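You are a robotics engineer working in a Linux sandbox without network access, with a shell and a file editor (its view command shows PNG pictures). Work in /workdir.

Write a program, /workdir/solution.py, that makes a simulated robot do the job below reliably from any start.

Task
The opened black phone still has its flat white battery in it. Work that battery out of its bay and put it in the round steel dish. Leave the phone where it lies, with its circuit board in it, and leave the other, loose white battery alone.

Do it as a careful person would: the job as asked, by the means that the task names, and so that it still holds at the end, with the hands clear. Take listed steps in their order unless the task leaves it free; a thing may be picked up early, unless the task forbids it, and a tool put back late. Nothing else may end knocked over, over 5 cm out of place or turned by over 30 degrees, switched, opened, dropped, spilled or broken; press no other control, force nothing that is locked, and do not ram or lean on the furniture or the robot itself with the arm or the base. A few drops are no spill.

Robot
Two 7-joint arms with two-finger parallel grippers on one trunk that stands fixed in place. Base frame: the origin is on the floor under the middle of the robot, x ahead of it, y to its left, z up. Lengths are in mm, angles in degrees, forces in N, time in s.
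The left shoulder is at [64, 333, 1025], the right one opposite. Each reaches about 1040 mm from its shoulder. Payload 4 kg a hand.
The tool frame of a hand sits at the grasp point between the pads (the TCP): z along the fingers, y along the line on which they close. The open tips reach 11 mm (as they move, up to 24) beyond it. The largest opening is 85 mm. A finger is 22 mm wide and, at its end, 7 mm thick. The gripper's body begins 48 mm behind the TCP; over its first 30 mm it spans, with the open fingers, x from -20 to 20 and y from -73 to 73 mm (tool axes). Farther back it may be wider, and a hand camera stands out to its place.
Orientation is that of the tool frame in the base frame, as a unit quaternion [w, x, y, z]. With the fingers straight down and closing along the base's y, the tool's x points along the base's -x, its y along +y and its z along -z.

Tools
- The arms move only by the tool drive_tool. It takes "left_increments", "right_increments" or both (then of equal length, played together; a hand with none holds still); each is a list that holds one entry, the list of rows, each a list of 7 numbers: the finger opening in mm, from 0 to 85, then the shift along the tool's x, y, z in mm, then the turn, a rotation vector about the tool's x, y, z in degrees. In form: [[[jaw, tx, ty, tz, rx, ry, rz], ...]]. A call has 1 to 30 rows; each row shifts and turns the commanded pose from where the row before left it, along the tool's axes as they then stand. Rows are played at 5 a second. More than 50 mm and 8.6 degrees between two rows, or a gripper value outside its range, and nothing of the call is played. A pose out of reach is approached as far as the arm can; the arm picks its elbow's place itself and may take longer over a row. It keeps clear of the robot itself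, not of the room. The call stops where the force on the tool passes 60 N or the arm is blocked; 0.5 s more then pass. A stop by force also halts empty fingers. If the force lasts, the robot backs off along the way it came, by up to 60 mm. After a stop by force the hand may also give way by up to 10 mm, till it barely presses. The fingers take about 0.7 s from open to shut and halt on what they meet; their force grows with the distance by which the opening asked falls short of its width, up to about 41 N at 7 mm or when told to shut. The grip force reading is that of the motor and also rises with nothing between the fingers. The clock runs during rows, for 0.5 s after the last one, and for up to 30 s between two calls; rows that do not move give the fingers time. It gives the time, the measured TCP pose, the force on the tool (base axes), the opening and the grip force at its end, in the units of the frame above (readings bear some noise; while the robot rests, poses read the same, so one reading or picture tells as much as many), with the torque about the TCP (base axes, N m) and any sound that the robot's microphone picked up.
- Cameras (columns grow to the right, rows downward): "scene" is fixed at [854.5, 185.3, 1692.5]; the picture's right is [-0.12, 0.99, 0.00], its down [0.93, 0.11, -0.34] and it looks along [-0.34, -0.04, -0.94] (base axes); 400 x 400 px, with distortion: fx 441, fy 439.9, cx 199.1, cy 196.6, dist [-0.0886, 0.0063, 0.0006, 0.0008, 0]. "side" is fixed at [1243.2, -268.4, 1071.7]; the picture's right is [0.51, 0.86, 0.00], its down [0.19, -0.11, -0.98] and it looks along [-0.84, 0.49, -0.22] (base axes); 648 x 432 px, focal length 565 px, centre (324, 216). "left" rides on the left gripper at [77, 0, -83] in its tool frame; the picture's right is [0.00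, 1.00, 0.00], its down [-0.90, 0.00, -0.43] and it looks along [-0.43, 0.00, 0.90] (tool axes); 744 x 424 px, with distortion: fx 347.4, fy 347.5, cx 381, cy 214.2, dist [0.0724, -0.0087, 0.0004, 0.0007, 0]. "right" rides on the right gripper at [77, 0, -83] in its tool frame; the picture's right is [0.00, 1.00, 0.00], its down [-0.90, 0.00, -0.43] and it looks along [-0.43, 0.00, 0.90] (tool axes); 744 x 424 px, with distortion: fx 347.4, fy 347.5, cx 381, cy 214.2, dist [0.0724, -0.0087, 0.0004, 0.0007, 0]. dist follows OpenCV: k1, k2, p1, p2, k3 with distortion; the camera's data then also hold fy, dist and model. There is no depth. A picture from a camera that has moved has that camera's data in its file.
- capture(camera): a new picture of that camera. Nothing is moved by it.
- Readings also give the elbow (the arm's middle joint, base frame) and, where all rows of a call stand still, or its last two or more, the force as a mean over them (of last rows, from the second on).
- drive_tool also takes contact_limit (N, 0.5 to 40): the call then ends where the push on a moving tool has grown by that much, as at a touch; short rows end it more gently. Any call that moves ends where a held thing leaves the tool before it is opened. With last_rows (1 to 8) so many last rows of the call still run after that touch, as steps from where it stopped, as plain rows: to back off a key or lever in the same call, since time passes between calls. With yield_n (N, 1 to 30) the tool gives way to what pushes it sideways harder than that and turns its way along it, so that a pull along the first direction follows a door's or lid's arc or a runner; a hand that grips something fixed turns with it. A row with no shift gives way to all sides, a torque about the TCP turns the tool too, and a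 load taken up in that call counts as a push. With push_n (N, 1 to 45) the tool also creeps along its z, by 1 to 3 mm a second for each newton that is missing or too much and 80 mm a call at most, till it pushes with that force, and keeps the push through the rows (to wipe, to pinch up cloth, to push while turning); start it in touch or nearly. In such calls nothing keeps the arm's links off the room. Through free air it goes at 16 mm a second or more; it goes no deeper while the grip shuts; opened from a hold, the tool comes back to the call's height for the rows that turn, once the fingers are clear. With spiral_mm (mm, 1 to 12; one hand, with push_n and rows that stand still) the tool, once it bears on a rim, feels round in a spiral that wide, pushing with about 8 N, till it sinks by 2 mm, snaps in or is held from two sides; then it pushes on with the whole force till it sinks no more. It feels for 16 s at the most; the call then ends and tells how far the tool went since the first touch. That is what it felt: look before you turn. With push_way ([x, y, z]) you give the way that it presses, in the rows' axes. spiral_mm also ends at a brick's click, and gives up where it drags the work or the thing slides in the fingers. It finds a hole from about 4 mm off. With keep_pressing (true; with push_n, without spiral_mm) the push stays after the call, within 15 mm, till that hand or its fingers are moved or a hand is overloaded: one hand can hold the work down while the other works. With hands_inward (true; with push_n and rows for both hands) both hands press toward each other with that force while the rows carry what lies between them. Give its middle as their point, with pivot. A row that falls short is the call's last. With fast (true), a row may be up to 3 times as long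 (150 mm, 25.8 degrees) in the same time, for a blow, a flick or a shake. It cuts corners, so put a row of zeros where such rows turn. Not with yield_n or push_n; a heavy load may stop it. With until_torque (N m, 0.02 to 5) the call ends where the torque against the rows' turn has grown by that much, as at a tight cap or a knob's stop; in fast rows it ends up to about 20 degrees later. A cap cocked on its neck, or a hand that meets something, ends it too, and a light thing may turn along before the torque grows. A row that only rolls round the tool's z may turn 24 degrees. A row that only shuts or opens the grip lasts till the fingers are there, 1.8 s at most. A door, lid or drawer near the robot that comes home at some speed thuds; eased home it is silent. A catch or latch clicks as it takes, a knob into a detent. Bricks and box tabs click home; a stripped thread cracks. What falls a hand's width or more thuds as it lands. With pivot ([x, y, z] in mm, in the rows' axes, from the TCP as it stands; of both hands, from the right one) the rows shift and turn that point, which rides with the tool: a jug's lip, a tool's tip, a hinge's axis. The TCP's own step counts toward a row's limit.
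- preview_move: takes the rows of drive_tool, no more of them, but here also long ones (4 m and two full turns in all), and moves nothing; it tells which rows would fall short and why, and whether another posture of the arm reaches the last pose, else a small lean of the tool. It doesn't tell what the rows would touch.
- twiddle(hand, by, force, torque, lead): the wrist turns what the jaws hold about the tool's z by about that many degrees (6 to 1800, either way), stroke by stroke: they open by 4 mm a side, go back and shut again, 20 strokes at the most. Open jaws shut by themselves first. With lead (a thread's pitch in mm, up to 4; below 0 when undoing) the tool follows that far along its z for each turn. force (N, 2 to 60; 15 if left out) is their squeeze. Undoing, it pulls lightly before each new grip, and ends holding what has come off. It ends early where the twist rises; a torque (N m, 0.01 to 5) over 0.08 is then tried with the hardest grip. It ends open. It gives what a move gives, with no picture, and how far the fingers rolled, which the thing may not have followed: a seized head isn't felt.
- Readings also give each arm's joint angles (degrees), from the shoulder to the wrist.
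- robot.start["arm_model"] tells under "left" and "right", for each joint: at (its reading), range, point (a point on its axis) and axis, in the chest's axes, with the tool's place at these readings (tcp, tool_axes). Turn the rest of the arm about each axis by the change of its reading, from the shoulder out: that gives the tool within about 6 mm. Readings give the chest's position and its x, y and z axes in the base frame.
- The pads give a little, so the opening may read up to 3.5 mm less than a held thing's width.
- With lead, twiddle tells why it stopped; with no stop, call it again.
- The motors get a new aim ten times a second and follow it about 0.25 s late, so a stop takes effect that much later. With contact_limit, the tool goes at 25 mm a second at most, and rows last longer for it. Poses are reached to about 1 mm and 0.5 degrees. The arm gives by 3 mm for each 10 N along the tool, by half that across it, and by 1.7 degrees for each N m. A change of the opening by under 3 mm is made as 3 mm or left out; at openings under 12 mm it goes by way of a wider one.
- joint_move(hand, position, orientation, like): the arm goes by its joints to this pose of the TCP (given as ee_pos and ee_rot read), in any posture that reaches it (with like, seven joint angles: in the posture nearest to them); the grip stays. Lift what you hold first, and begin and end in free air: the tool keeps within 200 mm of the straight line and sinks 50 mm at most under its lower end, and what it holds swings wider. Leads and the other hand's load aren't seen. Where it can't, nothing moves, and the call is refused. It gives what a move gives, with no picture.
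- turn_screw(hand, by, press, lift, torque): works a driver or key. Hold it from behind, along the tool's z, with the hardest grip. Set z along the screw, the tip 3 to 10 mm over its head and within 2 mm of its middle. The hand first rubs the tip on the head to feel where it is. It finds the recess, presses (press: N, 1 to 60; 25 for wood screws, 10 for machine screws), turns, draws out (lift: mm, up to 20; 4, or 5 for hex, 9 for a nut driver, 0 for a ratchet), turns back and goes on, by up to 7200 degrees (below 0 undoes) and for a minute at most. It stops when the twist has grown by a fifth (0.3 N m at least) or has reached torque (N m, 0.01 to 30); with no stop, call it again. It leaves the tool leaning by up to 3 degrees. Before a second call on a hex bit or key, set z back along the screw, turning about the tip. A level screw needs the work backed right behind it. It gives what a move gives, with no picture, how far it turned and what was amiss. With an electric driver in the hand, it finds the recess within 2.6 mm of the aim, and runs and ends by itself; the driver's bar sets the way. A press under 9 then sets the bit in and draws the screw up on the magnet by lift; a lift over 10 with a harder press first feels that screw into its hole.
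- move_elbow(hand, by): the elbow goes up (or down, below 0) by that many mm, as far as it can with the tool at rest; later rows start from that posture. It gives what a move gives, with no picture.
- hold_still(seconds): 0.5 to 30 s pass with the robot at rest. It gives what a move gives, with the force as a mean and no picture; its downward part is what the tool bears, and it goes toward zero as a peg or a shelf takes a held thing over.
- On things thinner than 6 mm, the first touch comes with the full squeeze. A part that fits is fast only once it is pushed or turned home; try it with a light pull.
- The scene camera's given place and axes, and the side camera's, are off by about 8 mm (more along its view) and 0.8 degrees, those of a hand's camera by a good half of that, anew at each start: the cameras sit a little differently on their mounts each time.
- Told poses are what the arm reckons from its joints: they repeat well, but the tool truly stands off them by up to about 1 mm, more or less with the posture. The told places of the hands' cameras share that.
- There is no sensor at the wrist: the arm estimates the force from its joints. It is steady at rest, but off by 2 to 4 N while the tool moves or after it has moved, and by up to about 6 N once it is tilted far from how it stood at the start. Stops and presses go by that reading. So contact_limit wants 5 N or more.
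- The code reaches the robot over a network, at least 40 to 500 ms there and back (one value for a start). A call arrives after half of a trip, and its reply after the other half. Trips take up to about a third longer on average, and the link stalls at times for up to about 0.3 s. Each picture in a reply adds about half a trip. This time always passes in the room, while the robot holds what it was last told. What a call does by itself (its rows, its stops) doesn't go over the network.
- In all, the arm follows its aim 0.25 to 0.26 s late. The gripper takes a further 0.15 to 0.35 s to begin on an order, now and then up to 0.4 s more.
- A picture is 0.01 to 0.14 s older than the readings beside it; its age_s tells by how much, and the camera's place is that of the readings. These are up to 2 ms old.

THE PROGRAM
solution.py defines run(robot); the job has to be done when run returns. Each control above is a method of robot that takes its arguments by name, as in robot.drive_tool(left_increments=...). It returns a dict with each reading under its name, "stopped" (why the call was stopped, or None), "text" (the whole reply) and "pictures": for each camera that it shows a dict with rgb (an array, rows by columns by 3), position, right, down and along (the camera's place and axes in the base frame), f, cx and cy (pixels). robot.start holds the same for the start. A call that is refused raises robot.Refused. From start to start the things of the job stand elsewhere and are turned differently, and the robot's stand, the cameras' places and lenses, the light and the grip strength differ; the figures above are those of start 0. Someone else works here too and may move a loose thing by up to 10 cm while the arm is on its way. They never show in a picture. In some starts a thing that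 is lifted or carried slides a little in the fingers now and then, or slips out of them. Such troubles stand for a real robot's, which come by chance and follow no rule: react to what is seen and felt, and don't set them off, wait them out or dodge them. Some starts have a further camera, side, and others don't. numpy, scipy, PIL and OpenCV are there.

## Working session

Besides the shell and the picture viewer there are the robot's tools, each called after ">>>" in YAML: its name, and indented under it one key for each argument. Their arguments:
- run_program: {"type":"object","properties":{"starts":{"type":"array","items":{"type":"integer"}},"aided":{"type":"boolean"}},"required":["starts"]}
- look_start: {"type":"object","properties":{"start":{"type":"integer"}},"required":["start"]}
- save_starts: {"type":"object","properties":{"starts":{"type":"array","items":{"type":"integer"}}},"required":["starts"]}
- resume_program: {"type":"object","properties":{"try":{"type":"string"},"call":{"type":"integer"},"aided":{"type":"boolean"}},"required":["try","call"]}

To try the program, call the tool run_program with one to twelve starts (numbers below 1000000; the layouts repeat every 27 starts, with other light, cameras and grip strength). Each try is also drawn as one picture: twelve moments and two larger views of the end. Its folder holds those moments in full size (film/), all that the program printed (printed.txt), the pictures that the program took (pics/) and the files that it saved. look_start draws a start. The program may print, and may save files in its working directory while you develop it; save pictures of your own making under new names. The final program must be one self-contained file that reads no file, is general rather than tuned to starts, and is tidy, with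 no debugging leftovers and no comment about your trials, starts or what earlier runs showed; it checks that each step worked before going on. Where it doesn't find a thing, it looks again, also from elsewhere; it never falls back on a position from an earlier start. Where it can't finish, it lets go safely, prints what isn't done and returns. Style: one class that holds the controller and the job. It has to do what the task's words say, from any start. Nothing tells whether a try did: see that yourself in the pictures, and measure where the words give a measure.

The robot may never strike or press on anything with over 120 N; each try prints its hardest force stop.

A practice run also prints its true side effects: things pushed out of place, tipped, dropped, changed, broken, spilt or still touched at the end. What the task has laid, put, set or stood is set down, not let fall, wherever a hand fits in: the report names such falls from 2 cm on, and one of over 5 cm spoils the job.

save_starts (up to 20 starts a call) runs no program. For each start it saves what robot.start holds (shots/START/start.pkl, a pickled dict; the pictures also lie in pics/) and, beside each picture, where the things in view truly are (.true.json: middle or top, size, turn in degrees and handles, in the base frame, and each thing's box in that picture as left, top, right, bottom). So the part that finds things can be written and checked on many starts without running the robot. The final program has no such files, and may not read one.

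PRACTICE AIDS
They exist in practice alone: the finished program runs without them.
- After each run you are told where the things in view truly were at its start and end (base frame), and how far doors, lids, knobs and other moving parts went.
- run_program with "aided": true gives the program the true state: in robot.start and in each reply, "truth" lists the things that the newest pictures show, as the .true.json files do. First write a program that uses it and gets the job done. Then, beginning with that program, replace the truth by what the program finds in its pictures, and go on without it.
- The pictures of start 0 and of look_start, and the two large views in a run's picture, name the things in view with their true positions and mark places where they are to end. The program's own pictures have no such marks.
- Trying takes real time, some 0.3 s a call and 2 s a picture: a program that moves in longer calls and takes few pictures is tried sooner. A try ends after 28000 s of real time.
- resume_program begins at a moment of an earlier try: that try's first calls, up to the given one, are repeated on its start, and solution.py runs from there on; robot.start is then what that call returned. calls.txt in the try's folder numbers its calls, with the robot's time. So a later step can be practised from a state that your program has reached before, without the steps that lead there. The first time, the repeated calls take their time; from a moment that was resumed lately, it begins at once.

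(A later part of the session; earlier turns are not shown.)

>>> run_program:
  starts: [25,5,18,19]
  aided: true

```text
start 25: the program ran to its end; ended at 25 s after 17 calls; force stops 0; side effects: none; picture: runs/009_start25/film.png
truly, at the start (base frame, mm): phone battery middle [673.0, -183.0, 767.0], turned -92.0 degrees; steel parts dish middle [941.0, 60.0, 781.0], turned 92.0 degrees; camera gasket middle [682.0, -24.0, 763.0], turned -58.0 degrees; sprung arm of the tweezers middle [656.0, -314.0, 767.0], turned to 4.2 degrees (shut 4.0, open 0.0); steel tweezers middle [657.0, -312.0, 763.0], turned 52.0 degrees
truly, at the end (base frame, mm): phone battery middle [674.0, -183.0, 767.0], turned -92.0 degrees; steel parts dish middle [941.0, 60.0, 781.0], turned 92.0 degrees; opened phone middle [675.0, -169.0, 765.0], turned -92.0 degrees; repair mat middle [725.0, -192.0, 762.0], turned -90.0 degrees; main board middle [677.0, -114.0, 766.0], turned -92.0 degrees; board screw middle [674.0, -112.0, 764.0], turned -92.0 degrees; power key middle [787.0, -121.0, 763.0], turned -142.0 degrees; cleaning brush middle [788.0, -250.0, 772.0], turned -118.0 degrees; sprung arm of the tweezers middle [656.0, -314.0, 767.0], turned to 4.2 degrees (shut 4.0, open 0.0); pry tool middle [726.0, -307.0, 763.0], turned -126.0 degrees; steel tweezers middle [658.0, -312.0, 763.0], turned 52.0 degrees; speaker cover middle [753.0, -67.0, 763.0], turned -104.0 degrees; fingerprint sensor middle [789.0, -98.0, 763.0], turned -94.0 degrees; camera gasket middle [682.0, -24.0, 763.0], turned -58.0 degrees; sim card middle [820.0, -112.0, 762.0], turned -88.0 degrees; precision screwdriver middle [814.0, -290.0, 770.0], turned -120.0 degrees
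truly, parts that move: sprung arm of the tweezers turns from 4 (shut) to 0 (open) degrees: 4.2 at the start, 4.2 to 4.2 on the way, 4.2 at the end; screwdriver swivel cap turns from 0 (shut) to 360 (open) degrees: -0 at the start, -0 to -0 on the way, -0 at the end
 T [-0.29, 0.24, 0.12] gap 68.4 0.0 None []
  mv t 4.8 [ 672.4 -182.7  790.6] eul [-91.94  -0.     0.16] F [1.7, 1.4, -1.4] T [-0.48, 0.14, -0.01] gap 68.4 0.0 None []
  mv t 5.8 [ 673.1 -182.9  791.2] eul [-91.94   0.01  -0.32] F [2.3, 1.3, -0.8] T [-0.44, 0.2, -0.07] gap 68.4 0.0 None []
t t 8.8 [ 673.2 -182.4  783.8] eul [-91.95  -0.16  -0.33] F [0.8, 1.6, 1.2] T [-0.38, 0.07, 0.18] gap 68.4 0.1 stopped in row 12 (right hand): the force on the tool changed by as much as was asked; the commanded pose now lies on the row's line, as far along as the tool got ["stopped in row 12 (right hand): the force on the tool changed by as much as was asked; the commanded pose now lies on the row's line, as far along as the tool got"]
close t 10.4 [ 673.6 -182.5  785.1] eul [-91.95  -0.16  -0.16] F [1.4, 1.5, 1.9] T [-0.36, 0.13, 0.09] gap 63.1 4.1 None []
close t 12.5 [ 674.  -183.1  787.6] eul [-92.11  -0.32  -0.17] F [0.7, 1.2, -0.5] T [-0.21, 0.17, -0.01] gap 61.6 0.1 stopped in row 2 (right hand): the held thing left the tool; the commanded pose is now the measured one ['stopped in row 2 (right hand): the held thing left the tool; the commanded pose is now the measured one']
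lift t 13.6 [ 674.1 -182.9  791. ] eul [-92.11  -0.32  -0.01] F [1.3, 1.4, -1.8] T [-0.16, 0.17, -0.11] gap 61.6 0.1 None []
lift t 14.6 [ 674.3 -183.   794. ] eul [-92.11  -0.32  -0.01] F [0.9, 1.5, -2.6] T [-0.29, 0.04, -0.14] gap 61.6 0.0 None []
lift t 15.6 [ 674.1 -183.   796.9] eul [-92.11  -0.32  -0.01] F [1.0, 1.8, -2.7] T [-0.41, 0.13, -0.08] gap 61.6 0.0 None []
lift t 16.6 [ 673.8 -183.   800.1] eul [-92.11  -0.32  -0.01] F [1.0, 1.9, -3.0] T [-0.38, 0.09, -0.14] gap 61.6 0.2 None []
lift t 17.6 [ 674.7 -183.2  803.3] eul [-92.11  -0.32  -0.01] F [0.9, 1.5, -2.9] T [-0.42, 0.12, -0.12] gap 61.6 0.1 None []
lift t 18.6 [ 674.5 -183.3  806.3] eul [-92.11  -0.32  -0.01] F [1.1, 1.3, -3.0] T [-0.31, 0.08, -0.13] gap 61.6 0.1 None []
lift t 19.6 [ 674.5 -183.4  809.3] eul [-92.11  -0.32  -0.01] F [1.3, 0.9, -2.6] T [-0.27, -0.01, -0.15] gap 61.6 0.0 None []
lift t 20.6 [ 674.5 -183.4  812.2] eul [-92.11  -0.32  -0.01] F [1.5, 1.3, -2.7] T [-0.26, 0.02, -0.12] gap 61.6 0.0 None []
hold t 24.4 [ 674.4 -183.4  812. ] eul [-92.11  -0.32  -0.01] F [1.5, 1.2, -2.6] T [-0.25, 0.03, -0.12] gap 61.6 0.0 None []
    phone battery [674.0, -183.0, 767.0] -92.0 0 [764.0, 769.0]
    opened phone [675.0, -169.0, 765.0] -92.0 0 [762.0, 769.0]
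    main board [677.0, -114.0, 766.0] -92.0 0 [764.0, 768.0]

start 5: the program ran to its end; ended at 24 s after 17 calls; force stops 0; side effects: none; picture: runs/009_start5/film.png
truly, at the start (base frame, mm): phone battery middle [673.0, -110.0, 767.0], turned -92.0 degrees; steel parts dish middle [642.0, 233.0, 781.0], turned 36.0 degrees; sprung arm of the tweezers middle [656.0, -241.0, 767.0], turned to 4.2 degrees (shut 4.0, open 0.0); steel tweezers middle [658.0, -239.0, 763.0], turned 52.0 degrees; opened phone middle [673.0, -97.0, 765.0], turned -92.0 degrees; pry tool middle [726.0, -234.0, 763.0], turned -126.0 degrees; main board middle [675.0, -41.0, 766.0], turned -92.0 degrees; repair mat middle [725.0, -119.0, 762.0], turned -90.0 degrees; screwdriver swivel cap middle [784.0, -269.0, 770.0], turned to -0.0 degrees (shut 0.0, open 360.0); cleaning brush middle [788.0, -177.0, 772.0], turned -118.0 degrees; back cover middle [761.0, -340.0, 761.0], turned -180.0 degrees; inner frame middle [765.0, -337.0, 766.0], turned 179.0 degrees; precision screwdriver middle [814.0, -216.0, 770.0], turned -120.0 degrees; camera gasket middle [682.0, 49.0, 763.0], turned -58.0 degrees; speaker cover middle [753.0, 6.0, 763.0], turned -104.0 degrees
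truly, at the end (base frame, mm): phone battery middle [679.0, -109.0, 767.0], turned -92.0 degrees; steel parts dish middle [642.0, 233.0, 781.0], turned 36.0 degrees; opened phone middle [679.0, -96.0, 765.0], turned -92.0 degrees; repair mat middle [725.0, -119.0, 762.0], turned -90.0 degrees; main board middle [680.0, -41.0, 766.0], turned -92.0 degrees; board screw middle [677.0, -38.0, 764.0], turned -92.0 degrees; power key middle [787.0, -48.0, 763.0], turned -142.0 degrees; cleaning brush middle [788.0, -177.0, 772.0], turned -118.0 degrees; sprung arm of the tweezers middle [656.0, -241.0, 767.0], turned to 4.2 degrees (shut 4.0, open 0.0); pry tool middle [726.0, -234.0, 763.0], turned -126.0 degrees; steel tweezers middle [658.0, -239.0, 763.0], turned 52.0 degrees; speaker cover middle [753.0, 6.0, 763.0], turned -104.0 degrees; fingerprint sensor middle [789.0, -25.0, 763.0], turned -94.0 degrees; camera gasket middle [682.0, 49.0, 763.0], turned -58.0 degrees; sim card middle [820.0, -39.0, 762.0], turned -88.0 degrees; sim card middle [820.0, -18.0, 762.0], turned 3.0 degrees
truly, parts that move: sprung arm of the tweezers turns from 4 (shut) to 0 (open) degrees: 4.2 at the start, 4.2 to 4.2 on the way, 4.2 at the end; screwdriver swivel cap turns from 0 (shut) to 360 (open) degrees: -0 at the start, -0 to -0 on the way, -0 at the end
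0.12, -0.03] gap 68.4 0.1 None []
  mv t 4.6 [ 674.1 -110.3  794. ] eul [-91.94  -0.24   0.08] F [-1.0, -0.9, 0.1] T [0.24, -0.24, -0.05] gap 68.4 0.0 None []
  mv t 5.6 [ 672.  -110.5  787.8] eul [-91.94   0.17  -0.32] F [-0.8, -0.9, 0.1] T [0.12, -0.19, 0.06] gap 68.4 0.0 None []
t t 8.2 [ 672.  -109.8  783.1] eul [-91.94   0.17  -0.32] F [-0.8, -1.2, 2.4] T [0.26, -0.14, 0.05] gap 68.4 0.4 stopped in row 10 (right hand): the force on the tool changed by as much as was asked; the commanded pose now lies on the row's line, as far along as the tool got ["stopped in row 10 (right hand): the force on the tool changed by as much as was asked; the commanded pose now lies on the row's line, as far along as the tool got"]
close t 10.0 [ 672.6 -109.8  784.4] eul [-91.94   0.    -0.16] F [0.1, -0.8, 2.4] T [0.16, -0.16, 0.04] gap 63.6 0.8 None []
close t 12.2 [ 672.  -109.2  786.3] eul [-91.78  -0.32  -0.17] F [-2.6, 0.1, 1.0] T [0.16, -0.22, 0.01] gap 61.9 0.1 stopped in row 4 (right hand): the held thing left the tool; the commanded pose is now the measured one ['stopped in row 4 (right hand): the held thing left the tool; the commanded pose is now the measured one']
lift t 13.2 [ 672.  -109.   788.5] eul [-91.78  -0.16  -0.16] F [-1.4, 0.1, -1.8] T [0.14, -0.22, 0.08] gap 61.6 0.1 None []
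lift t 14.2 [ 672.1 -109.   792. ] eul [-91.78  -0.16  -0.16] F [-1.8, 0.8, -2.2] T [-0.1, -0.26, 0.01] gap 61.6 0.2 None []
lift t 15.2 [ 672.3 -109.1  794.8] eul [-91.78  -0.16  -0.16] F [-2.4, 0.5, -1.8] T [-0.12, -0.35, 0.04] gap 61.6 0.1 None []
lift t 16.1 [ 671.9 -109.1  798.2] eul [-91.78  -0.16  -0.16] F [-2.1, 0.6, -1.7] T [-0.01, -0.33, -0.07] gap 61.6 0.1 None []
lift t 17.1 [ 671.8 -109.   801.1] eul [-91.78  -0.16  -0.16] F [-2.2, 1.2, -1.3] T [-0.07, -0.32, -0.02] gap 61.6 0.1 None []
lift t 18.1 [ 672.9 -108.8  804.2] eul [-91.78  -0.16  -0.16] F [-2.0, 0.7, -0.7] T [-0.05, -0.27, -0.03] gap 61.6 0.2 None []
lift t 19.1 [ 672.6 -108.9  807.1] eul [-91.78  -0.16  -0.16] F [-2.0, -0.1, -0.4] T [0.08, -0.31, 0.0] gap 61.6 0.1 None []
lift t 20.1 [ 672.5 -109.3  810.3] eul [-91.78  -0.16  -0.16] F [-2.1, -0.3, -1.1] T [0.13, -0.34, 0.02] gap 61.6 0.0 None []
hold t 23.9 [ 672.4 -109.4  810.1] eul [-91.78  -0.16  -0.16] F [-2.2, -0.3, -1.2] T [0.12, -0.36, 0.01] gap 61.6 0.1 None []
    phone battery [679.0, -109.0, 767.0] -92.0 0 [764.0, 769.0]
    opened phone [679.0, -96.0, 765.0] -92.0 0 [762.0, 769.0]
    main board [680.0, -41.0, 766.0] -92.0 0 [764.0, 768.0]

start 18: the program ran to its end; ended at 28 s after 17 calls; force stops 0; side effects: none; picture: runs/009_start18/film.png
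truly, at the start (base frame, mm): phone battery middle [673.0, -139.0, 767.0], turned -92.0 degrees; steel parts dish middle [704.0, 350.0, 781.0], turned 81.0 degrees; opened phone middle [673.0, -126.0, 765.0], turned -92.0 degrees; sprung arm of the tweezers middle [656.0, -270.0, 767.0], turned to 4.2 degrees (shut 4.0, open 0.0); steel tweezers middle [657.0, -268.0, 763.0], turned 52.0 degrees; main board middle [675.0, -71.0, 766.0], turned -92.0 degrees; repair mat middle [725.0, -148.0, 762.0], turned -90.0 degrees; pry tool middle [726.0, -263.0, 763.0], turned -126.0 degrees; camera gasket middle [682.0, 20.0, 763.0], turned -58.0 degrees; cleaning brush middle [788.0, -206.0, 772.0], turned -118.0 degrees; speaker cover middle [753.0, -23.0, 763.0], turned -104.0 degrees; screwdriver swivel cap middle [784.0, -298.0, 770.0], turned to -0.0 degrees (shut 0.0, open 360.0); fingerprint sensor middle [789.0, -54.0, 763.0], turned -94.0 degrees; precision screwdriver middle [814.0, -246.0, 770.0], turned -120.0 degrees; inner frame middle [765.0, -365.0, 766.0], turned 179.0 degrees; back cover middle [761.0, -368.0, 761.0], turned -180.0 degrees
truly, at the end (base frame, mm): phone battery middle [677.0, -138.0, 767.0], turned -92.0 degrees; steel parts dish middle [704.0, 350.0, 781.0], turned 81.0 degrees; opened phone middle [677.0, -125.0, 765.0], turned -92.0 degrees; repair mat middle [725.0, -148.0, 762.0], turned -90.0 degrees; main board middle [678.0, -70.0, 766.0], turned -92.0 degrees; board screw middle [675.0, -68.0, 764.0], turned -92.0 degrees; power key middle [787.0, -77.0, 763.0], turned -142.0 degrees; cleaning brush middle [788.0, -206.0, 772.0], turned -118.0 degrees; sprung arm of the tweezers middle [656.0, -270.0, 767.0], turned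 to 4.2 degrees (shut 4.0, open 0.0); pry tool middle [726.0, -263.0, 763.0], turned -126.0 degrees; speaker cover middle [753.0, -23.0, 763.0], turned -104.0 degrees; steel tweezers middle [658.0, -268.0, 763.0], turned 52.0 degrees; fingerprint sensor middle [789.0, -54.0, 763.0], turned -94.0 degrees; camera gasket middle [682.0, 20.0, 763.0], turned -58.0 degrees; sim card middle [820.0, -68.0, 762.0], turned -88.0 degrees; precision screwdriver middle [814.0, -246.0, 770.0], turned -120.0 degrees
truly, parts that move: sprung arm of the tweezers turns from 4 (shut) to 0 (open) degrees: 4.2 at the start, 4.2 to 4.2 on the way, 4.2 at the end; screwdriver swivel cap turns from 0 (shut) to 360 (open) degrees: -0 at the start, -0 to -0 on the way, -0 at the end
0] T [-0.03, 0.04, 0.07] gap 68.4 0.1 None []
  mv t 5.1 [ 671.6 -138.9  790.7] eul [-91.95   0.15   0.49] F [1.3, -0.6, -1.6] T [-0.03, 0.21, 0.04] gap 68.4 0.0 None []
  mv t 6.0 [ 673.7 -138.9  791.7] eul [-91.94   0.16   0.  ] F [0.8, -0.3, -1.3] T [-0.03, 0.1, 0.01] gap 68.4 0.1 None []
t t 9.6 [ 673.9 -138.8  783.3] eul [-91.94   0.16   0.  ] F [-2.2, 0.0, 1.1] T [-0.09, -0.25, -0.05] gap 68.4 0.1 stopped in row 12 (right hand): the force on the tool changed by as much as was asked; the commanded pose now lies on the row's line, as far along as the tool got ["stopped in row 12 (right hand): the force on the tool changed by as much as was asked; the commanded pose now lies on the row's line, as far along as the tool got"]
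close t 11.8 [ 674.5 -138.5  783.8] eul [-91.94  -0.16  -0.  ] F [0.3, -1.1, 0.9] T [0.15, 0.06, -0.02] gap 66.1 0.5 None []
close t 13.7 [ 674.1 -138.5  784.9] eul [-91.94  -0.16  -0.  ] F [-0.3, -0.5, 3.4] T [0.02, 0.12, 0.04] gap 62.9 17.4 None []
lift t 15.5 [ 673.  -137.8  787.3] eul [-91.95  -0.24  -0.25] F [-0.3, -1.9, 1.4] T [0.17, 0.13, -0.01] gap 61.2 0.0 stopped in row 2 (right hand): the held thing left the tool; the commanded pose is now the measured one ['stopped in row 2 (right hand): the held thing left the tool; the commanded pose is now the measured one']
lift t 16.6 [ 673.3 -137.7  789.2] eul [-91.94  -0.08  -0.24] F [0.7, 0.8, -1.9] T [-0.19, 0.09, -0.04] gap 61.2 0.0 None []
lift t 17.8 [ 673.2 -137.9  792.7] eul [-91.94  -0.08  -0.24] F [1.2, 0.8, -0.8] T [-0.16, 0.17, -0.01] gap 61.2 0.0 None []
lift t 18.9 [ 673.3 -138.   795.8] eul [-91.94  -0.08  -0.24] F [2.0, -0.5, -1.2] T [0.12, 0.3, -0.06] gap 61.2 0.1 None []
lift t 20.0 [ 672.7 -137.9  799.1] eul [-91.94  -0.08  -0.24] F [0.4, 0.0, -2.9] T [-0.01, 0.08, -0.1] gap 61.2 0.0 None []
lift t 21.1 [ 672.8 -138.1  801.6] eul [-91.94  -0.08  -0.24] F [-0.4, 0.6, -1.9] T [-0.07, 0.0, -0.02] gap 61.2 0.2 None []
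lift t 22.3 [ 672.7 -138.1  804.7] eul [-91.94  -0.08  -0.24] F [0.2, 0.4, -1.3] T [-0.11, 0.07, -0.01] gap 61.2 0.0 None []
lift t 23.4 [ 673.5 -136.8  807.7] eul [-91.95  -0.24  -0.25] F [0.2, 0.7, -1.8] T [-0.16, 0.03, 0.0] gap 61.2 0.1 None []
hold t 27.4 [ 673.4 -137.   807.5] eul [-91.94  -0.08  -0.24] F [0.5, 0.7, -1.8] T [-0.16, 0.07, -0.01] gap 61.2 0.0 None []
    phone battery [677.0, -138.0, 767.0] -92.0 0 [764.0, 769.0]
    opened phone [677.0, -125.0, 765.0] -92.0 0 [762.0, 769.0]
    main board [678.0, -70.0, 766.0] -92.0 0 [764.0, 768.0]

start 19: the program ran to its end; ended at 30 s after 17 calls; force stops 0; side effects: none; picture: runs/009_start19/film.png
truly, at the start (base frame, mm): phone battery middle [673.0, -110.0, 767.0], turned -92.0 degrees; steel parts dish middle [724.0, 139.0, 781.0], turned -5.0 degrees; camera gasket middle [682.0, 49.0, 763.0], turned -58.0 degrees; main board middle [675.0, -42.0, 766.0], turned -92.0 degrees; speaker cover middle [753.0, 6.0, 763.0], turned -104.0 degrees; opened phone middle [673.0, -97.0, 765.0], turned -92.0 degrees; sprung arm of the tweezers middle [656.0, -241.0, 767.0], turned to 4.2 degrees (shut 4.0, open 0.0); steel tweezers middle [657.0, -239.0, 763.0], turned 52.0 degrees; sim tray middle [813.0, 5.0, 765.0], turned -85.0 degrees
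truly, at the end (base frame, mm): phone battery middle [674.0, -110.0, 767.0], turned -92.0 degrees; steel parts dish middle [724.0, 139.0, 781.0], turned -5.0 degrees; opened phone middle [675.0, -96.0, 765.0], turned -92.0 degrees; repair mat middle [725.0, -119.0, 762.0], turned -90.0 degrees; main board middle [677.0, -41.0, 766.0], turned -92.0 degrees; board screw middle [674.0, -39.0, 764.0], turned -92.0 degrees; power key middle [787.0, -48.0, 763.0], turned -142.0 degrees; sprung arm of the tweezers middle [656.0, -241.0, 767.0], turned to 4.2 degrees (shut 4.0, open 0.0); cleaning brush middle [788.0, -177.0, 772.0], turned -118.0 degrees; pry tool middle [726.0, -234.0, 763.0], turned -126.0 degrees; steel tweezers middle [658.0, -239.0, 763.0], turned 52.0 degrees; speaker cover middle [753.0, 6.0, 763.0], turned -104.0 degrees; fingerprint sensor middle [789.0, -25.0, 763.0], turned -94.0 degrees; camera gasket middle [682.0, 49.0, 763.0], turned -58.0 degrees; sim card middle [820.0, -39.0, 762.0], turned -88.0 degrees; sim card middle [820.0, -18.0, 762.0], turned 3.0 degrees
truly, parts that move: sprung arm of the tweezers turns from 4 (shut) to 0 (open) degrees: 4.2 at the start, 4.2 to 4.2 on the way, 4.2 at the end; screwdriver swivel cap turns from 0 (shut) to 360 (open) degrees: -0 at the start, -0 to -0 on the way, -0 at the end
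0.06] gap 68.3 0.1 None []
  mv t 5.9 [ 673.8 -109.5  792.4] eul [-91.78   0.16   0.16] F [-2.7, 2.2, -0.6] T [-0.36, -0.45, 0.15] gap 68.3 0.1 None []
  mv t 7.8 [ 671.9 -110.1  789.7] eul [-91.78   0.16   0.16] F [-0.3, 0.6, -1.3] T [-0.03, -0.17, 0.07] gap 68.3 0.0 None []
t t 10.9 [ 673.  -110.3  782.8] eul [-91.78  -0.     0.16] F [-3.4, 1.5, 0.4] T [-0.26, -0.42, -0.08] gap 68.3 0.3 stopped in row 11 (right hand): the force on the tool changed by as much as was asked; the commanded pose now lies on the row's line, as far along as the tool got ["stopped in row 11 (right hand): the force on the tool changed by as much as was asked; the commanded pose now lies on the row's line, as far along as the tool got"]
close t 12.9 [ 673.2 -110.   784.1] eul [-91.78  -0.08   0.24] F [-0.3, 0.0, 2.2] T [0.0, -0.26, 0.03] gap 63.6 0.4 None []
close t 14.8 [ 672.  -109.8  786.7] eul [-92.27  -0.81  -0.18] F [-2.9, 0.8, 0.1] T [-0.25, -0.46, -0.03] gap 61.3 0.1 stopped in row 3 (right hand): the held thing left the tool; the commanded pose is now the measured one ['stopped in row 3 (right hand): the held thing left the tool; the commanded pose is now the measured one']
lift t 16.1 [ 672.3 -109.4  790.3] eul [-92.27  -0.81  -0.18] F [-3.4, 1.3, 0.0] T [-0.32, -0.52, 0.02] gap 61.3 0.1 None []
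lift t 17.4 [ 672.6 -109.6  793. ] eul [-92.27  -0.73  -0.1 ] F [-2.9, 1.2, -0.4] T [-0.28, -0.49, -0.04] gap 61.3 0.1 None []
lift t 18.7 [ 672.6 -109.4  795.8] eul [-92.27  -0.73  -0.1 ] F [-2.0, 0.8, -0.9] T [-0.13, -0.34, 0.04] gap 61.3 0.1 None []
lift t 20.0 [ 672.4 -109.5  798.7] eul [-92.27  -0.73  -0.1 ] F [-1.6, -0.1, -1.2] T [0.1, -0.29, 0.05] gap 61.3 0.0 None []
lift t 21.2 [ 672.7 -109.5  802.3] eul [-92.27  -0.81  -0.18] F [-2.3, -0.4, -1.0] T [0.06, -0.35, -0.05] gap 61.3 0.1 None []
lift t 22.5 [ 672.3 -109.5  805.3] eul [-92.27  -0.81  -0.18] F [-2.7, 0.4, -1.0] T [-0.06, -0.48, -0.01] gap 61.3 0.2 None []
lift t 23.8 [ 672.1 -109.7  808.5] eul [-92.27  -0.73  -0.1 ] F [-1.1, 1.5, -1.0] T [-0.07, -0.27, -0.05] gap 61.3 0.0 None []
lift t 25.0 [ 672.5 -109.5  810.7] eul [-92.27  -0.73  -0.1 ] F [-3.1, -0.4, -1.0] T [0.08, -0.46, -0.02] gap 61.3 0.1 None []
hold t 29.1 [ 672.5 -109.6  810.6] eul [-92.27  -0.73  -0.1 ] F [-3.1, -0.3, -1.0] T [0.1, -0.46, -0.03] gap 61.3 0.1 None []
    phone battery [674.0, -110.0, 767.0] -92.0 0 [764.0, 769.0]
    opened phone [675.0, -96.0, 765.0] -92.0 0 [762.0, 769.0]
    main board [677.0, -41.0, 766.0] -92.0 0 [764.0, 768.0]
```

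```bash
cd /workdir; for d in $(ls -d runs/* | tail -4); do echo $d; grep -v 'main board' $d/printed.txt | cut -c1-170; done
```

```text
runs/009_start18
  mv t 3.1 [ 673.4 -139.   827.9] eul [-92.27   0.24  -0.08] F [1.5, 1.7, -2.6] T [-0.27, 0.2, 0.03] gap 68.4 0.0 None []
  mv t 4.0 [ 672.9 -138.9  826.2] eul [-91.95  -0.32  -0.17] F [0.2, 0.0, -1.0] T [-0.03, 0.04, 0.07] gap 68.4 0.1 None []
  mv t 5.1 [ 671.6 -138.9  790.7] eul [-91.95   0.15   0.49] F [1.3, -0.6, -1.6] T [-0.03, 0.21, 0.04] gap 68.4 0.0 None []
  mv t 6.0 [ 673.7 -138.9  791.7] eul [-91.94   0.16   0.  ] F [0.8, -0.3, -1.3] T [-0.03, 0.1, 0.01] gap 68.4 0.1 None []
t t 9.6 [ 673.9 -138.8  783.3] eul [-91.94   0.16   0.  ] F [-2.2, 0.0, 1.1] T [-0.09, -0.25, -0.05] gap 68.4 0.1 stopped in row 12 (right hand): the force on the tool ch
close t 11.8 [ 674.5 -138.5  783.8] eul [-91.94  -0.16  -0.  ] F [0.3, -1.1, 0.9] T [0.15, 0.06, -0.02] gap 66.1 0.5 None []
close t 13.7 [ 674.1 -138.5  784.9] eul [-91.94  -0.16  -0.  ] F [-0.3, -0.5, 3.4] T [0.02, 0.12, 0.04] gap 62.9 17.4 None []
lift t 15.5 [ 673.  -137.8  787.3] eul [-91.95  -0.24  -0.25] F [-0.3, -1.9, 1.4] T [0.17, 0.13, -0.01] gap 61.2 0.0 stopped in row 2 (right hand): the held thing left th
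lift t 16.6 [ 673.3 -137.7  789.2] eul [-91.94  -0.08  -0.24] F [0.7, 0.8, -1.9] T [-0.19, 0.09, -0.04] gap 61.2 0.0 None []
lift t 17.8 [ 673.2 -137.9  792.7] eul [-91.94  -0.08  -0.24] F [1.2, 0.8, -0.8] T [-0.16, 0.17, -0.01] gap 61.2 0.0 None []
lift t 18.9 [ 673.3 -138.   795.8] eul [-91.94  -0.08  -0.24] F [2.0, -0.5, -1.2] T [0.12, 0.3, -0.06] gap 61.2 0.1 None []
lift t 20.0 [ 672.7 -137.9  799.1] eul [-91.94  -0.08  -0.24] F [0.4, 0.0, -2.9] T [-0.01, 0.08, -0.1] gap 61.2 0.0 None []
lift t 21.1 [ 672.8 -138.1  801.6] eul [-91.94  -0.08  -0.24] F [-0.4, 0.6, -1.9] T [-0.07, 0.0, -0.02] gap 61.2 0.2 None []
lift t 22.3 [ 672.7 -138.1  804.7] eul [-91.94  -0.08  -0.24] F [0.2, 0.4, -1.3] T [-0.11, 0.07, -0.01] gap 61.2 0.0 None []
lift t 23.4 [ 673.5 -136.8  807.7] eul [-91.95  -0.24  -0.25] F [0.2, 0.7, -1.8] T [-0.16, 0.03, 0.0] gap 61.2 0.1 None []
hold t 27.4 [ 673.4 -137.   807.5] eul [-91.94  -0.08  -0.24] F [0.5, 0.7, -1.8] T [-0.16, 0.07, -0.01] gap 61.2 0.0 None []
    phone battery [677.0, -138.0, 767.0] -92.0 0 [764.0, 769.0]
    opened phone [677.0, -125.0, 765.0] -92.0 0 [762.0, 769.0]
runs/009_start19
  mv t 3.1 [ 673.3 -109.5  828.4] eul [-91.95   0.4    0.09] F [-2.1, -0.3, -0.4] T [-0.08, -0.44, -0.03] gap 68.3 0.0 None []
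  mv t 4.2 [ 672.5 -110.6  826. ] eul [-92.27  -0.4   -0.25] F [0.0, -0.1, -0.9] T [-0.11, -0.15, 0.06] gap 68.3 0.1 None []
  mv t 5.9 [ 673.8 -109.5  792.4] eul [-91.78   0.16   0.16] F [-2.7, 2.2, -0.6] T [-0.36, -0.45, 0.15] gap 68.3 0.1 None []
  mv t 7.8 [ 671.9 -110.1  789.7] eul [-91.78   0.16   0.16] F [-0.3, 0.6, -1.3] T [-0.03, -0.17, 0.07] gap 68.3 0.0 None []
t t 10.9 [ 673.  -110.3  782.8] eul [-91.78  -0.     0.16] F [-3.4, 1.5, 0.4] T [-0.26, -0.42, -0.08] gap 68.3 0.3 stopped in row 11 (right hand): the force on the tool c
close t 12.9 [ 673.2 -110.   784.1] eul [-91.78  -0.08   0.24] F [-0.3, 0.0, 2.2] T [0.0, -0.26, 0.03] gap 63.6 0.4 None []
close t 14.8 [ 672.  -109.8  786.7] eul [-92.27  -0.81  -0.18] F [-2.9, 0.8, 0.1] T [-0.25, -0.46, -0.03] gap 61.3 0.1 stopped in row 3 (right hand): the held thing left 
lift t 16.1 [ 672.3 -109.4  790.3] eul [-92.27  -0.81  -0.18] F [-3.4, 1.3, 0.0] T [-0.32, -0.52, 0.02] gap 61.3 0.1 None []
lift t 17.4 [ 672.6 -109.6  793. ] eul [-92.27  -0.73  -0.1 ] F [-2.9, 1.2, -0.4] T [-0.28, -0.49, -0.04] gap 61.3 0.1 None []
lift t 18.7 [ 672.6 -109.4  795.8] eul [-92.27  -0.73  -0.1 ] F [-2.0, 0.8, -0.9] T [-0.13, -0.34, 0.04] gap 61.3 0.1 None []
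lift t 20.0 [ 672.4 -109.5  798.7] eul [-92.27  -0.73  -0.1 ] F [-1.6, -0.1, -1.2] T [0.1, -0.29, 0.05] gap 61.3 0.0 None []
lift t 21.2 [ 672.7 -109.5  802.3] eul [-92.27  -0.81  -0.18] F [-2.3, -0.4, -1.0] T [0.06, -0.35, -0.05] gap 61.3 0.1 None []
lift t 22.5 [ 672.3 -109.5  805.3] eul [-92.27  -0.81  -0.18] F [-2.7, 0.4, -1.0] T [-0.06, -0.48, -0.01] gap 61.3 0.2 None []
lift t 23.8 [ 672.1 -109.7  808.5] eul [-92.27  -0.73  -0.1 ] F [-1.1, 1.5, -1.0] T [-0.07, -0.27, -0.05] gap 61.3 0.0 None []
lift t 25.0 [ 672.5 -109.5  810.7] eul [-92.27  -0.73  -0.1 ] F [-3.1, -0.4, -1.0] T [0.08, -0.46, -0.02] gap 61.3 0.1 None []
hold t 29.1 [ 672.5 -109.6  810.6] eul [-92.27  -0.73  -0.1 ] F [-3.1, -0.3, -1.0] T [0.1, -0.46, -0.03] gap 61.3 0.1 None []
    phone battery [674.0, -110.0, 767.0] -92.0 0 [764.0, 769.0]
    opened phone [675.0, -96.0, 765.0] -92.0 0 [762.0, 769.0]
runs/009_start25
  mv t 3.0 [ 673.4 -183.3  827.2] eul [-92.27   0.09  -0.24] F [0.5, 1.3, -0.5] T [-0.42, 0.01, 0.07] gap 68.4 0.2 None []
  mv t 3.8 [ 672.9 -183.1  826.9] eul [-91.94  -0.     0.16] F [1.4, 0.8, -1.1] T [-0.29, 0.24, 0.12] gap 68.4 0.0 None []
  mv t 4.8 [ 672.4 -182.7  790.6] eul [-91.94  -0.     0.16] F [1.7, 1.4, -1.4] T [-0.48, 0.14, -0.01] gap 68.4 0.0 None []
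  mv t 5.8 [ 673.1 -182.9  791.2] eul [-91.94   0.01  -0.32] F [2.3, 1.3, -0.8] T [-0.44, 0.2, -0.07] gap 68.4 0.0 None []
t t 8.8 [ 673.2 -182.4  783.8] eul [-91.95  -0.16  -0.33] F [0.8, 1.6, 1.2] T [-0.38, 0.07, 0.18] gap 68.4 0.1 stopped in row 12 (right hand): the force on the tool chang
close t 10.4 [ 673.6 -182.5  785.1] eul [-91.95  -0.16  -0.16] F [1.4, 1.5, 1.9] T [-0.36, 0.13, 0.09] gap 63.1 4.1 None []
close t 12.5 [ 674.  -183.1  787.6] eul [-92.11  -0.32  -0.17] F [0.7, 1.2, -0.5] T [-0.21, 0.17, -0.01] gap 61.6 0.1 stopped in row 2 (right hand): the held thing left t
lift t 13.6 [ 674.1 -182.9  791. ] eul [-92.11  -0.32  -0.01] F [1.3, 1.4, -1.8] T [-0.16, 0.17, -0.11] gap 61.6 0.1 None []
lift t 14.6 [ 674.3 -183.   794. ] eul [-92.11  -0.32  -0.01] F [0.9, 1.5, -2.6] T [-0.29, 0.04, -0.14] gap 61.6 0.0 None []
lift t 15.6 [ 674.1 -183.   796.9] eul [-92.11  -0.32  -0.01] F [1.0, 1.8, -2.7] T [-0.41, 0.13, -0.08] gap 61.6 0.0 None []
lift t 16.6 [ 673.8 -183.   800.1] eul [-92.11  -0.32  -0.01] F [1.0, 1.9, -3.0] T [-0.38, 0.09, -0.14] gap 61.6 0.2 None []
lift t 17.6 [ 674.7 -183.2  803.3] eul [-92.11  -0.32  -0.01] F [0.9, 1.5, -2.9] T [-0.42, 0.12, -0.12] gap 61.6 0.1 None []
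lift t 18.6 [ 674.5 -183.3  806.3] eul [-92.11  -0.32  -0.01] F [1.1, 1.3, -3.0] T [-0.31, 0.08, -0.13] gap 61.6 0.1 None []
lift t 19.6 [ 674.5 -183.4  809.3] eul [-92.11  -0.32  -0.01] F [1.3, 0.9, -2.6] T [-0.27, -0.01, -0.15] gap 61.6 0.0 None []
lift t 20.6 [ 674.5 -183.4  812.2] eul [-92.11  -0.32  -0.01] F [1.5, 1.3, -2.7] T [-0.26, 0.02, -0.12] gap 61.6 0.0 None []
hold t 24.4 [ 674.4 -183.4  812. ] eul [-92.11  -0.32  -0.01] F [1.5, 1.2, -2.6] T [-0.25, 0.03, -0.12] gap 61.6 0.0 None []
    phone battery [674.0, -183.0, 767.0] -92.0 0 [764.0, 769.0]
    opened phone [675.0, -169.0, 765.0] -92.0 0 [762.0, 769.0]
runs/009_start5
  mv t 3.0 [ 673.3 -109.8  827.1] eul [-92.11   0.08   0.08] F [-0.3, -0.3, 0.0] T [0.02, -0.08, -0.07] gap 68.4 0.0 None []
  mv t 3.8 [ 673.3 -109.8  827.1] eul [-91.94  -0.08   0.08] F [-0.6, -0.4, -0.1] T [0.06, -0.12, -0.03] gap 68.4 0.1 None []
  mv t 4.6 [ 674.1 -110.3  794. ] eul [-91.94  -0.24   0.08] F [-1.0, -0.9, 0.1] T [0.24, -0.24, -0.05] gap 68.4 0.0 None []
  mv t 5.6 [ 672.  -110.5  787.8] eul [-91.94   0.17  -0.32] F [-0.8, -0.9, 0.1] T [0.12, -0.19, 0.06] gap 68.4 0.0 None []
t t 8.2 [ 672.  -109.8  783.1] eul [-91.94   0.17  -0.32] F [-0.8, -1.2, 2.4] T [0.26, -0.14, 0.05] gap 68.4 0.4 stopped in row 10 (right hand): the force on the tool cha
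close t 10.0 [ 672.6 -109.8  784.4] eul [-91.94   0.    -0.16] F [0.1, -0.8, 2.4] T [0.16, -0.16, 0.04] gap 63.6 0.8 None []
close t 12.2 [ 672.  -109.2  786.3] eul [-91.78  -0.32  -0.17] F [-2.6, 0.1, 1.0] T [0.16, -0.22, 0.01] gap 61.9 0.1 stopped in row 4 (right hand): the held thing left th
lift t 13.2 [ 672.  -109.   788.5] eul [-91.78  -0.16  -0.16] F [-1.4, 0.1, -1.8] T [0.14, -0.22, 0.08] gap 61.6 0.1 None []
lift t 14.2 [ 672.1 -109.   792. ] eul [-91.78  -0.16  -0.16] F [-1.8, 0.8, -2.2] T [-0.1, -0.26, 0.01] gap 61.6 0.2 None []
lift t 15.2 [ 672.3 -109.1  794.8] eul [-91.78  -0.16  -0.16] F [-2.4, 0.5, -1.8] T [-0.12, -0.35, 0.04] gap 61.6 0.1 None []
lift t 16.1 [ 671.9 -109.1  798.2] eul [-91.78  -0.16  -0.16] F [-2.1, 0.6, -1.7] T [-0.01, -0.33, -0.07] gap 61.6 0.1 None []
lift t 17.1 [ 671.8 -109.   801.1] eul [-91.78  -0.16  -0.16] F [-2.2, 1.2, -1.3] T [-0.07, -0.32, -0.02] gap 61.6 0.1 None []
lift t 18.1 [ 672.9 -108.8  804.2] eul [-91.78  -0.16  -0.16] F [-2.0, 0.7, -0.7] T [-0.05, -0.27, -0.03] gap 61.6 0.2 None []
lift t 19.1 [ 672.6 -108.9  807.1] eul [-91.78  -0.16  -0.16] F [-2.0, -0.1, -0.4] T [0.08, -0.31, 0.0] gap 61.6 0.1 None []
lift t 20.1 [ 672.5 -109.3  810.3] eul [-91.78  -0.16  -0.16] F [-2.1, -0.3, -1.1] T [0.13, -0.34, 0.02] gap 61.6 0.0 None []
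hold t 23.9 [ 672.4 -109.4  810.1] eul [-91.78  -0.16  -0.16] F [-2.2, -0.3, -1.2] T [0.12, -0.36, 0.01] gap 61.6 0.1 None []
    phone battery [679.0, -109.0, 767.0] -92.0 0 [764.0, 769.0]
    opened phone [679.0, -96.0, 765.0] -92.0 0 [762.0, 769.0]
```

```bash
cd /workdir; cat > dev/base.py <<'E'
import numpy as np
from scipy.spatial.transform import Rotation as R
np.set_printoptions(suppress=True,precision=2)
def rot(q): return R.from_quat([q[1],q[2],q[3],q[0]])
DOWN=R.from_matrix(np.diag([-1.,1,-1]))
def Rz(a): return R.from_euler('z',a,degrees=True)
def Ry(a): return R.from_euler('y',a,degrees=True)
def Rx(a): return R.from_euler('x',a,degrees=True)
def log(*a):
    with open('log.txt','a') as f: print(*a,file=f)
def reach(g): return float(np.interp(g,[0,20,40,55,64,70,85],[24.1,24.0,22.4,20.1,18.3,16.6,11]))
class C:
    def __init__(s,robot):
        s.r=robot; s.last=robot.start
    def pose(s,hand): return np.array(s.last[hand+'_ee_pos']),rot(s.last[hand+'_ee_rot'])
    def show(s,hand,tag=''):
        L=s.last;p,Rc=s.pose(hand)
        extra=[l[:90] for l in L['text'].split('\n') if not l.startswith(('left_','right_','chest','time','stopped')) and 'joints allow' not in l]
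        log(tag,'t',L['time'],p,'eul',np.round((Rc*DOWN.inv()).as_euler('zyx',degrees=True),2),'F',L[hand+'_contact_force'],'T',L[hand+'_torque'],'gap',L[hand+'_finger_gap'],L[hand+'_grip_force'],(L['stopped'] or '')[11:55],extra or '')
    def move(s,hand,p,Rt,jaw=85,step=40,still=0,tag='',**kw):
        p0,R0=s.pose(hand);p=np.array(p,float)
        rv=(R0.inv()*Rt).as_rotvec(degrees=True)
        n=int(max(1,np.ceil(np.linalg.norm(p-p0)/step),np.ceil(np.linalg.norm(rv)/8)))
        rows=[];Rc=R0
        for i in range(n):
            rows.append([jaw,*Rc.inv().apply((p-p0)/n).tolist(),*(rv/n).tolist()]);Rc=Rc*R.from_rotvec(rv/n,degrees=True)
        rows+=[[jaw,0,0,0,0,0,0]]*still
        s.last=s.r.drive_tool(**{hand+'_increments':[rows]},**kw)
        s.show(hand,tag)
    def rel(s,hand,d,jaw,n=1,still=0,tag='',**kw):
        p0,R0=s.pose(hand)
        rows=[[jaw,*R0.inv().apply(np.array(d,float)/n).tolist(),0,0,0]]*n+[[jaw,0,0,0,0,0,0]]*still
        s.last=s.r.drive_tool(**{hand+'_increments':[rows]},**kw)
        s.show(hand,tag)
    def rows(s,hand,rows,tag='',**kw):
        s.last=s.r.drive_tool(**{hand+'_increments':[[[float(v) for v in r] for r in rows]]},**kw)
        s.show(hand,tag)
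    def cap(s,cam):
        r=s.r.capture(camera=cam)
        log('   ',[(t['name'][-7:],t['centre'],t['yaw'],t['tilt']) for t in r.get('truth',[]) if t['name'] in('phone battery','opened phone')])
        return r
def thing(r,name): return [t for t in r['truth'] if t['name']==name][0]
def goto(c,h,p,Rt,jaw):
    c.move(h,p,Rt,jaw,step=25,still=1,tag='  mv');c.move(h,p,Rt,jaw,still=1,tag='  mv')
E
cat dev/base.py > solution.py; cat >> solution.py <<'E'
def run(robot):
    c=C(robot);h='right'
    b=thing(robot.start,'phone battery')
    goto(c,h,np.array(b['centre'])+[0,0,50],Rz(-92)*DOWN,68)
    for tilt,push,seq in [(0,20,[61]),(0,20,[64,61]),(0,10,[61]),(0,30,[61]),(0,20,[0]),(0,20,[63]),(0,20,[64]),(0,10,[64]),(0,10,[63]),(10,20,[61]),(10,10,[61]),(10,20,[64]),(-10,20,[61]),(20,20,[61])]:
        b=thing(c.cap(h),'phone battery');B=np.array(b['centre']);B[2]=767
        log('TRIAL',tilt,push,seq,b['tilt'])
        Rt=Rz(b['yaw'])*DOWN*Ry(tilt)
        tip=Rt.apply([0,0,18.5]);B[1]-=tip[1]+np.sign(tilt)*0
        goto(c,h,B+[0,0,25],Rt,68)
        c.rel(h,[0,0,-12],68,n=6,contact_limit=6,tag='t')
        c.rel(h,[0,0,0],68,still=9,push_n=push,keep_pressing=True,tag='push')
        for j in seq: c.rel(h,[0,0,0],j,still=3,tag='close')
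        z0=c.pose(h)[0][2];t0=c.last['time'];held=0
        if c.last[h+'_grip_force']>2:
            for i in range(8):
                z=c.pose(h)[0][2];F=c.last[h+'_contact_force'][2]
                if z>z0+0.9 and F<1 or c.last['stopped']: break
                c.rel(h,[0,0,max(1,F*0.25)],j,tag='lift')
            t0=c.last['time']
            for i in range(4):
                if c.last['stopped'] or c.last[h+'_grip_force']<1: break
                c.rel(h,[0,0,0],j,still=24,tag='hold')
                held=c.last['time']-t0
                if i==0: c.cap(h)
        log('RESULT',tilt,push,seq,round(held,1),c.last[h+'_finger_gap'],c.last[h+'_grip_force'])
        c.rel(h,[0,0,0],69,still=2,tag='  open')
        c.move(h,B+[0,0,30],Rt,68,tag='  up')
E
```

```text
(no output)
```

>>> run_program:
  starts: [18]
  aided: true

```text
start 18: the program ran to its end; ended at 529 s after 257 calls; force stops 0; side effects: none; picture: runs/010_start18/film.png
truly, at the start (base frame, mm): phone battery middle [673.0, -139.0, 767.0], turned -92.0 degrees; steel parts dish middle [704.0, 350.0, 781.0], turned 81.0 degrees; opened phone middle [673.0, -126.0, 765.0], turned -92.0 degrees; sprung arm of the tweezers middle [656.0, -270.0, 767.0], turned to 4.2 degrees (shut 4.0, open 0.0); steel tweezers middle [657.0, -268.0, 763.0], turned 52.0 degrees; main board middle [675.0, -71.0, 766.0], turned -92.0 degrees; repair mat middle [725.0, -148.0, 762.0], turned -90.0 degrees; pry tool middle [726.0, -263.0, 763.0], turned -126.0 degrees; camera gasket middle [682.0, 20.0, 763.0], turned -58.0 degrees; cleaning brush middle [788.0, -206.0, 772.0], turned -118.0 degrees; speaker cover middle [753.0, -23.0, 763.0], turned -104.0 degrees; screwdriver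 swivel cap middle [784.0, -298.0, 770.0], turned to -0.0 degrees (shut 0.0, open 360.0); fingerprint sensor middle [789.0, -54.0, 763.0], turned -94.0 degrees; precision screwdriver middle [814.0, -246.0, 770.0], turned -120.0 degrees; inner frame middle [765.0, -365.0, 766.0], turned 179.0 degrees; back cover middle [761.0, -368.0, 761.0], turned -180.0 degrees
truly, at the end (base frame, mm): phone battery middle [643.0, -124.0, 767.0], turned -89.0 degrees; steel parts dish middle [704.0, 350.0, 781.0], turned 81.0 degrees; opened phone middle [642.0, -110.0, 765.0], turned -89.0 degrees; main board middle [641.0, -55.0, 766.0], turned -89.0 degrees; board screw middle [638.0, -53.0, 764.0], turned -89.0 degrees; repair mat middle [725.0, -146.0, 762.0], turned -90.0 degrees; sprung arm of the tweezers middle [655.0, -268.0, 767.0], turned to 4.2 degrees (shut 4.0, open 0.0); steel tweezers middle [657.0, -265.0, 763.0], turned 52.0 degrees; pry tool middle [725.0, -261.0, 763.0], turned -126.0 degrees; power key middle [787.0, -75.0, 763.0], turned -142.0 degrees; speaker cover middle [753.0, -21.0, 763.0], turned -104.0 degrees; cleaning brush middle [787.0, -204.0, 772.0], turned -118.0 degrees; camera gasket middle [682.0, 23.0, 763.0], turned -58.0 degrees; fingerprint sensor middle [789.0, -51.0, 763.0], turned -94.0 degrees; sim card middle [820.0, -66.0, 762.0], turned -88.0 degrees; precision screwdriver middle [813.0, -243.0, 770.0], turned -120.0 degrees
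truly, parts that move: sprung arm of the tweezers turns from 4 (shut) to 0 (open) degrees: 4.2 at the start, 4.2 to 4.2 on the way, 4.2 at the end; screwdriver swivel cap turns from 0 (shut) to 360 (open) degrees: -0 at the start, -0 to -0 on the way, -0 at the end
```

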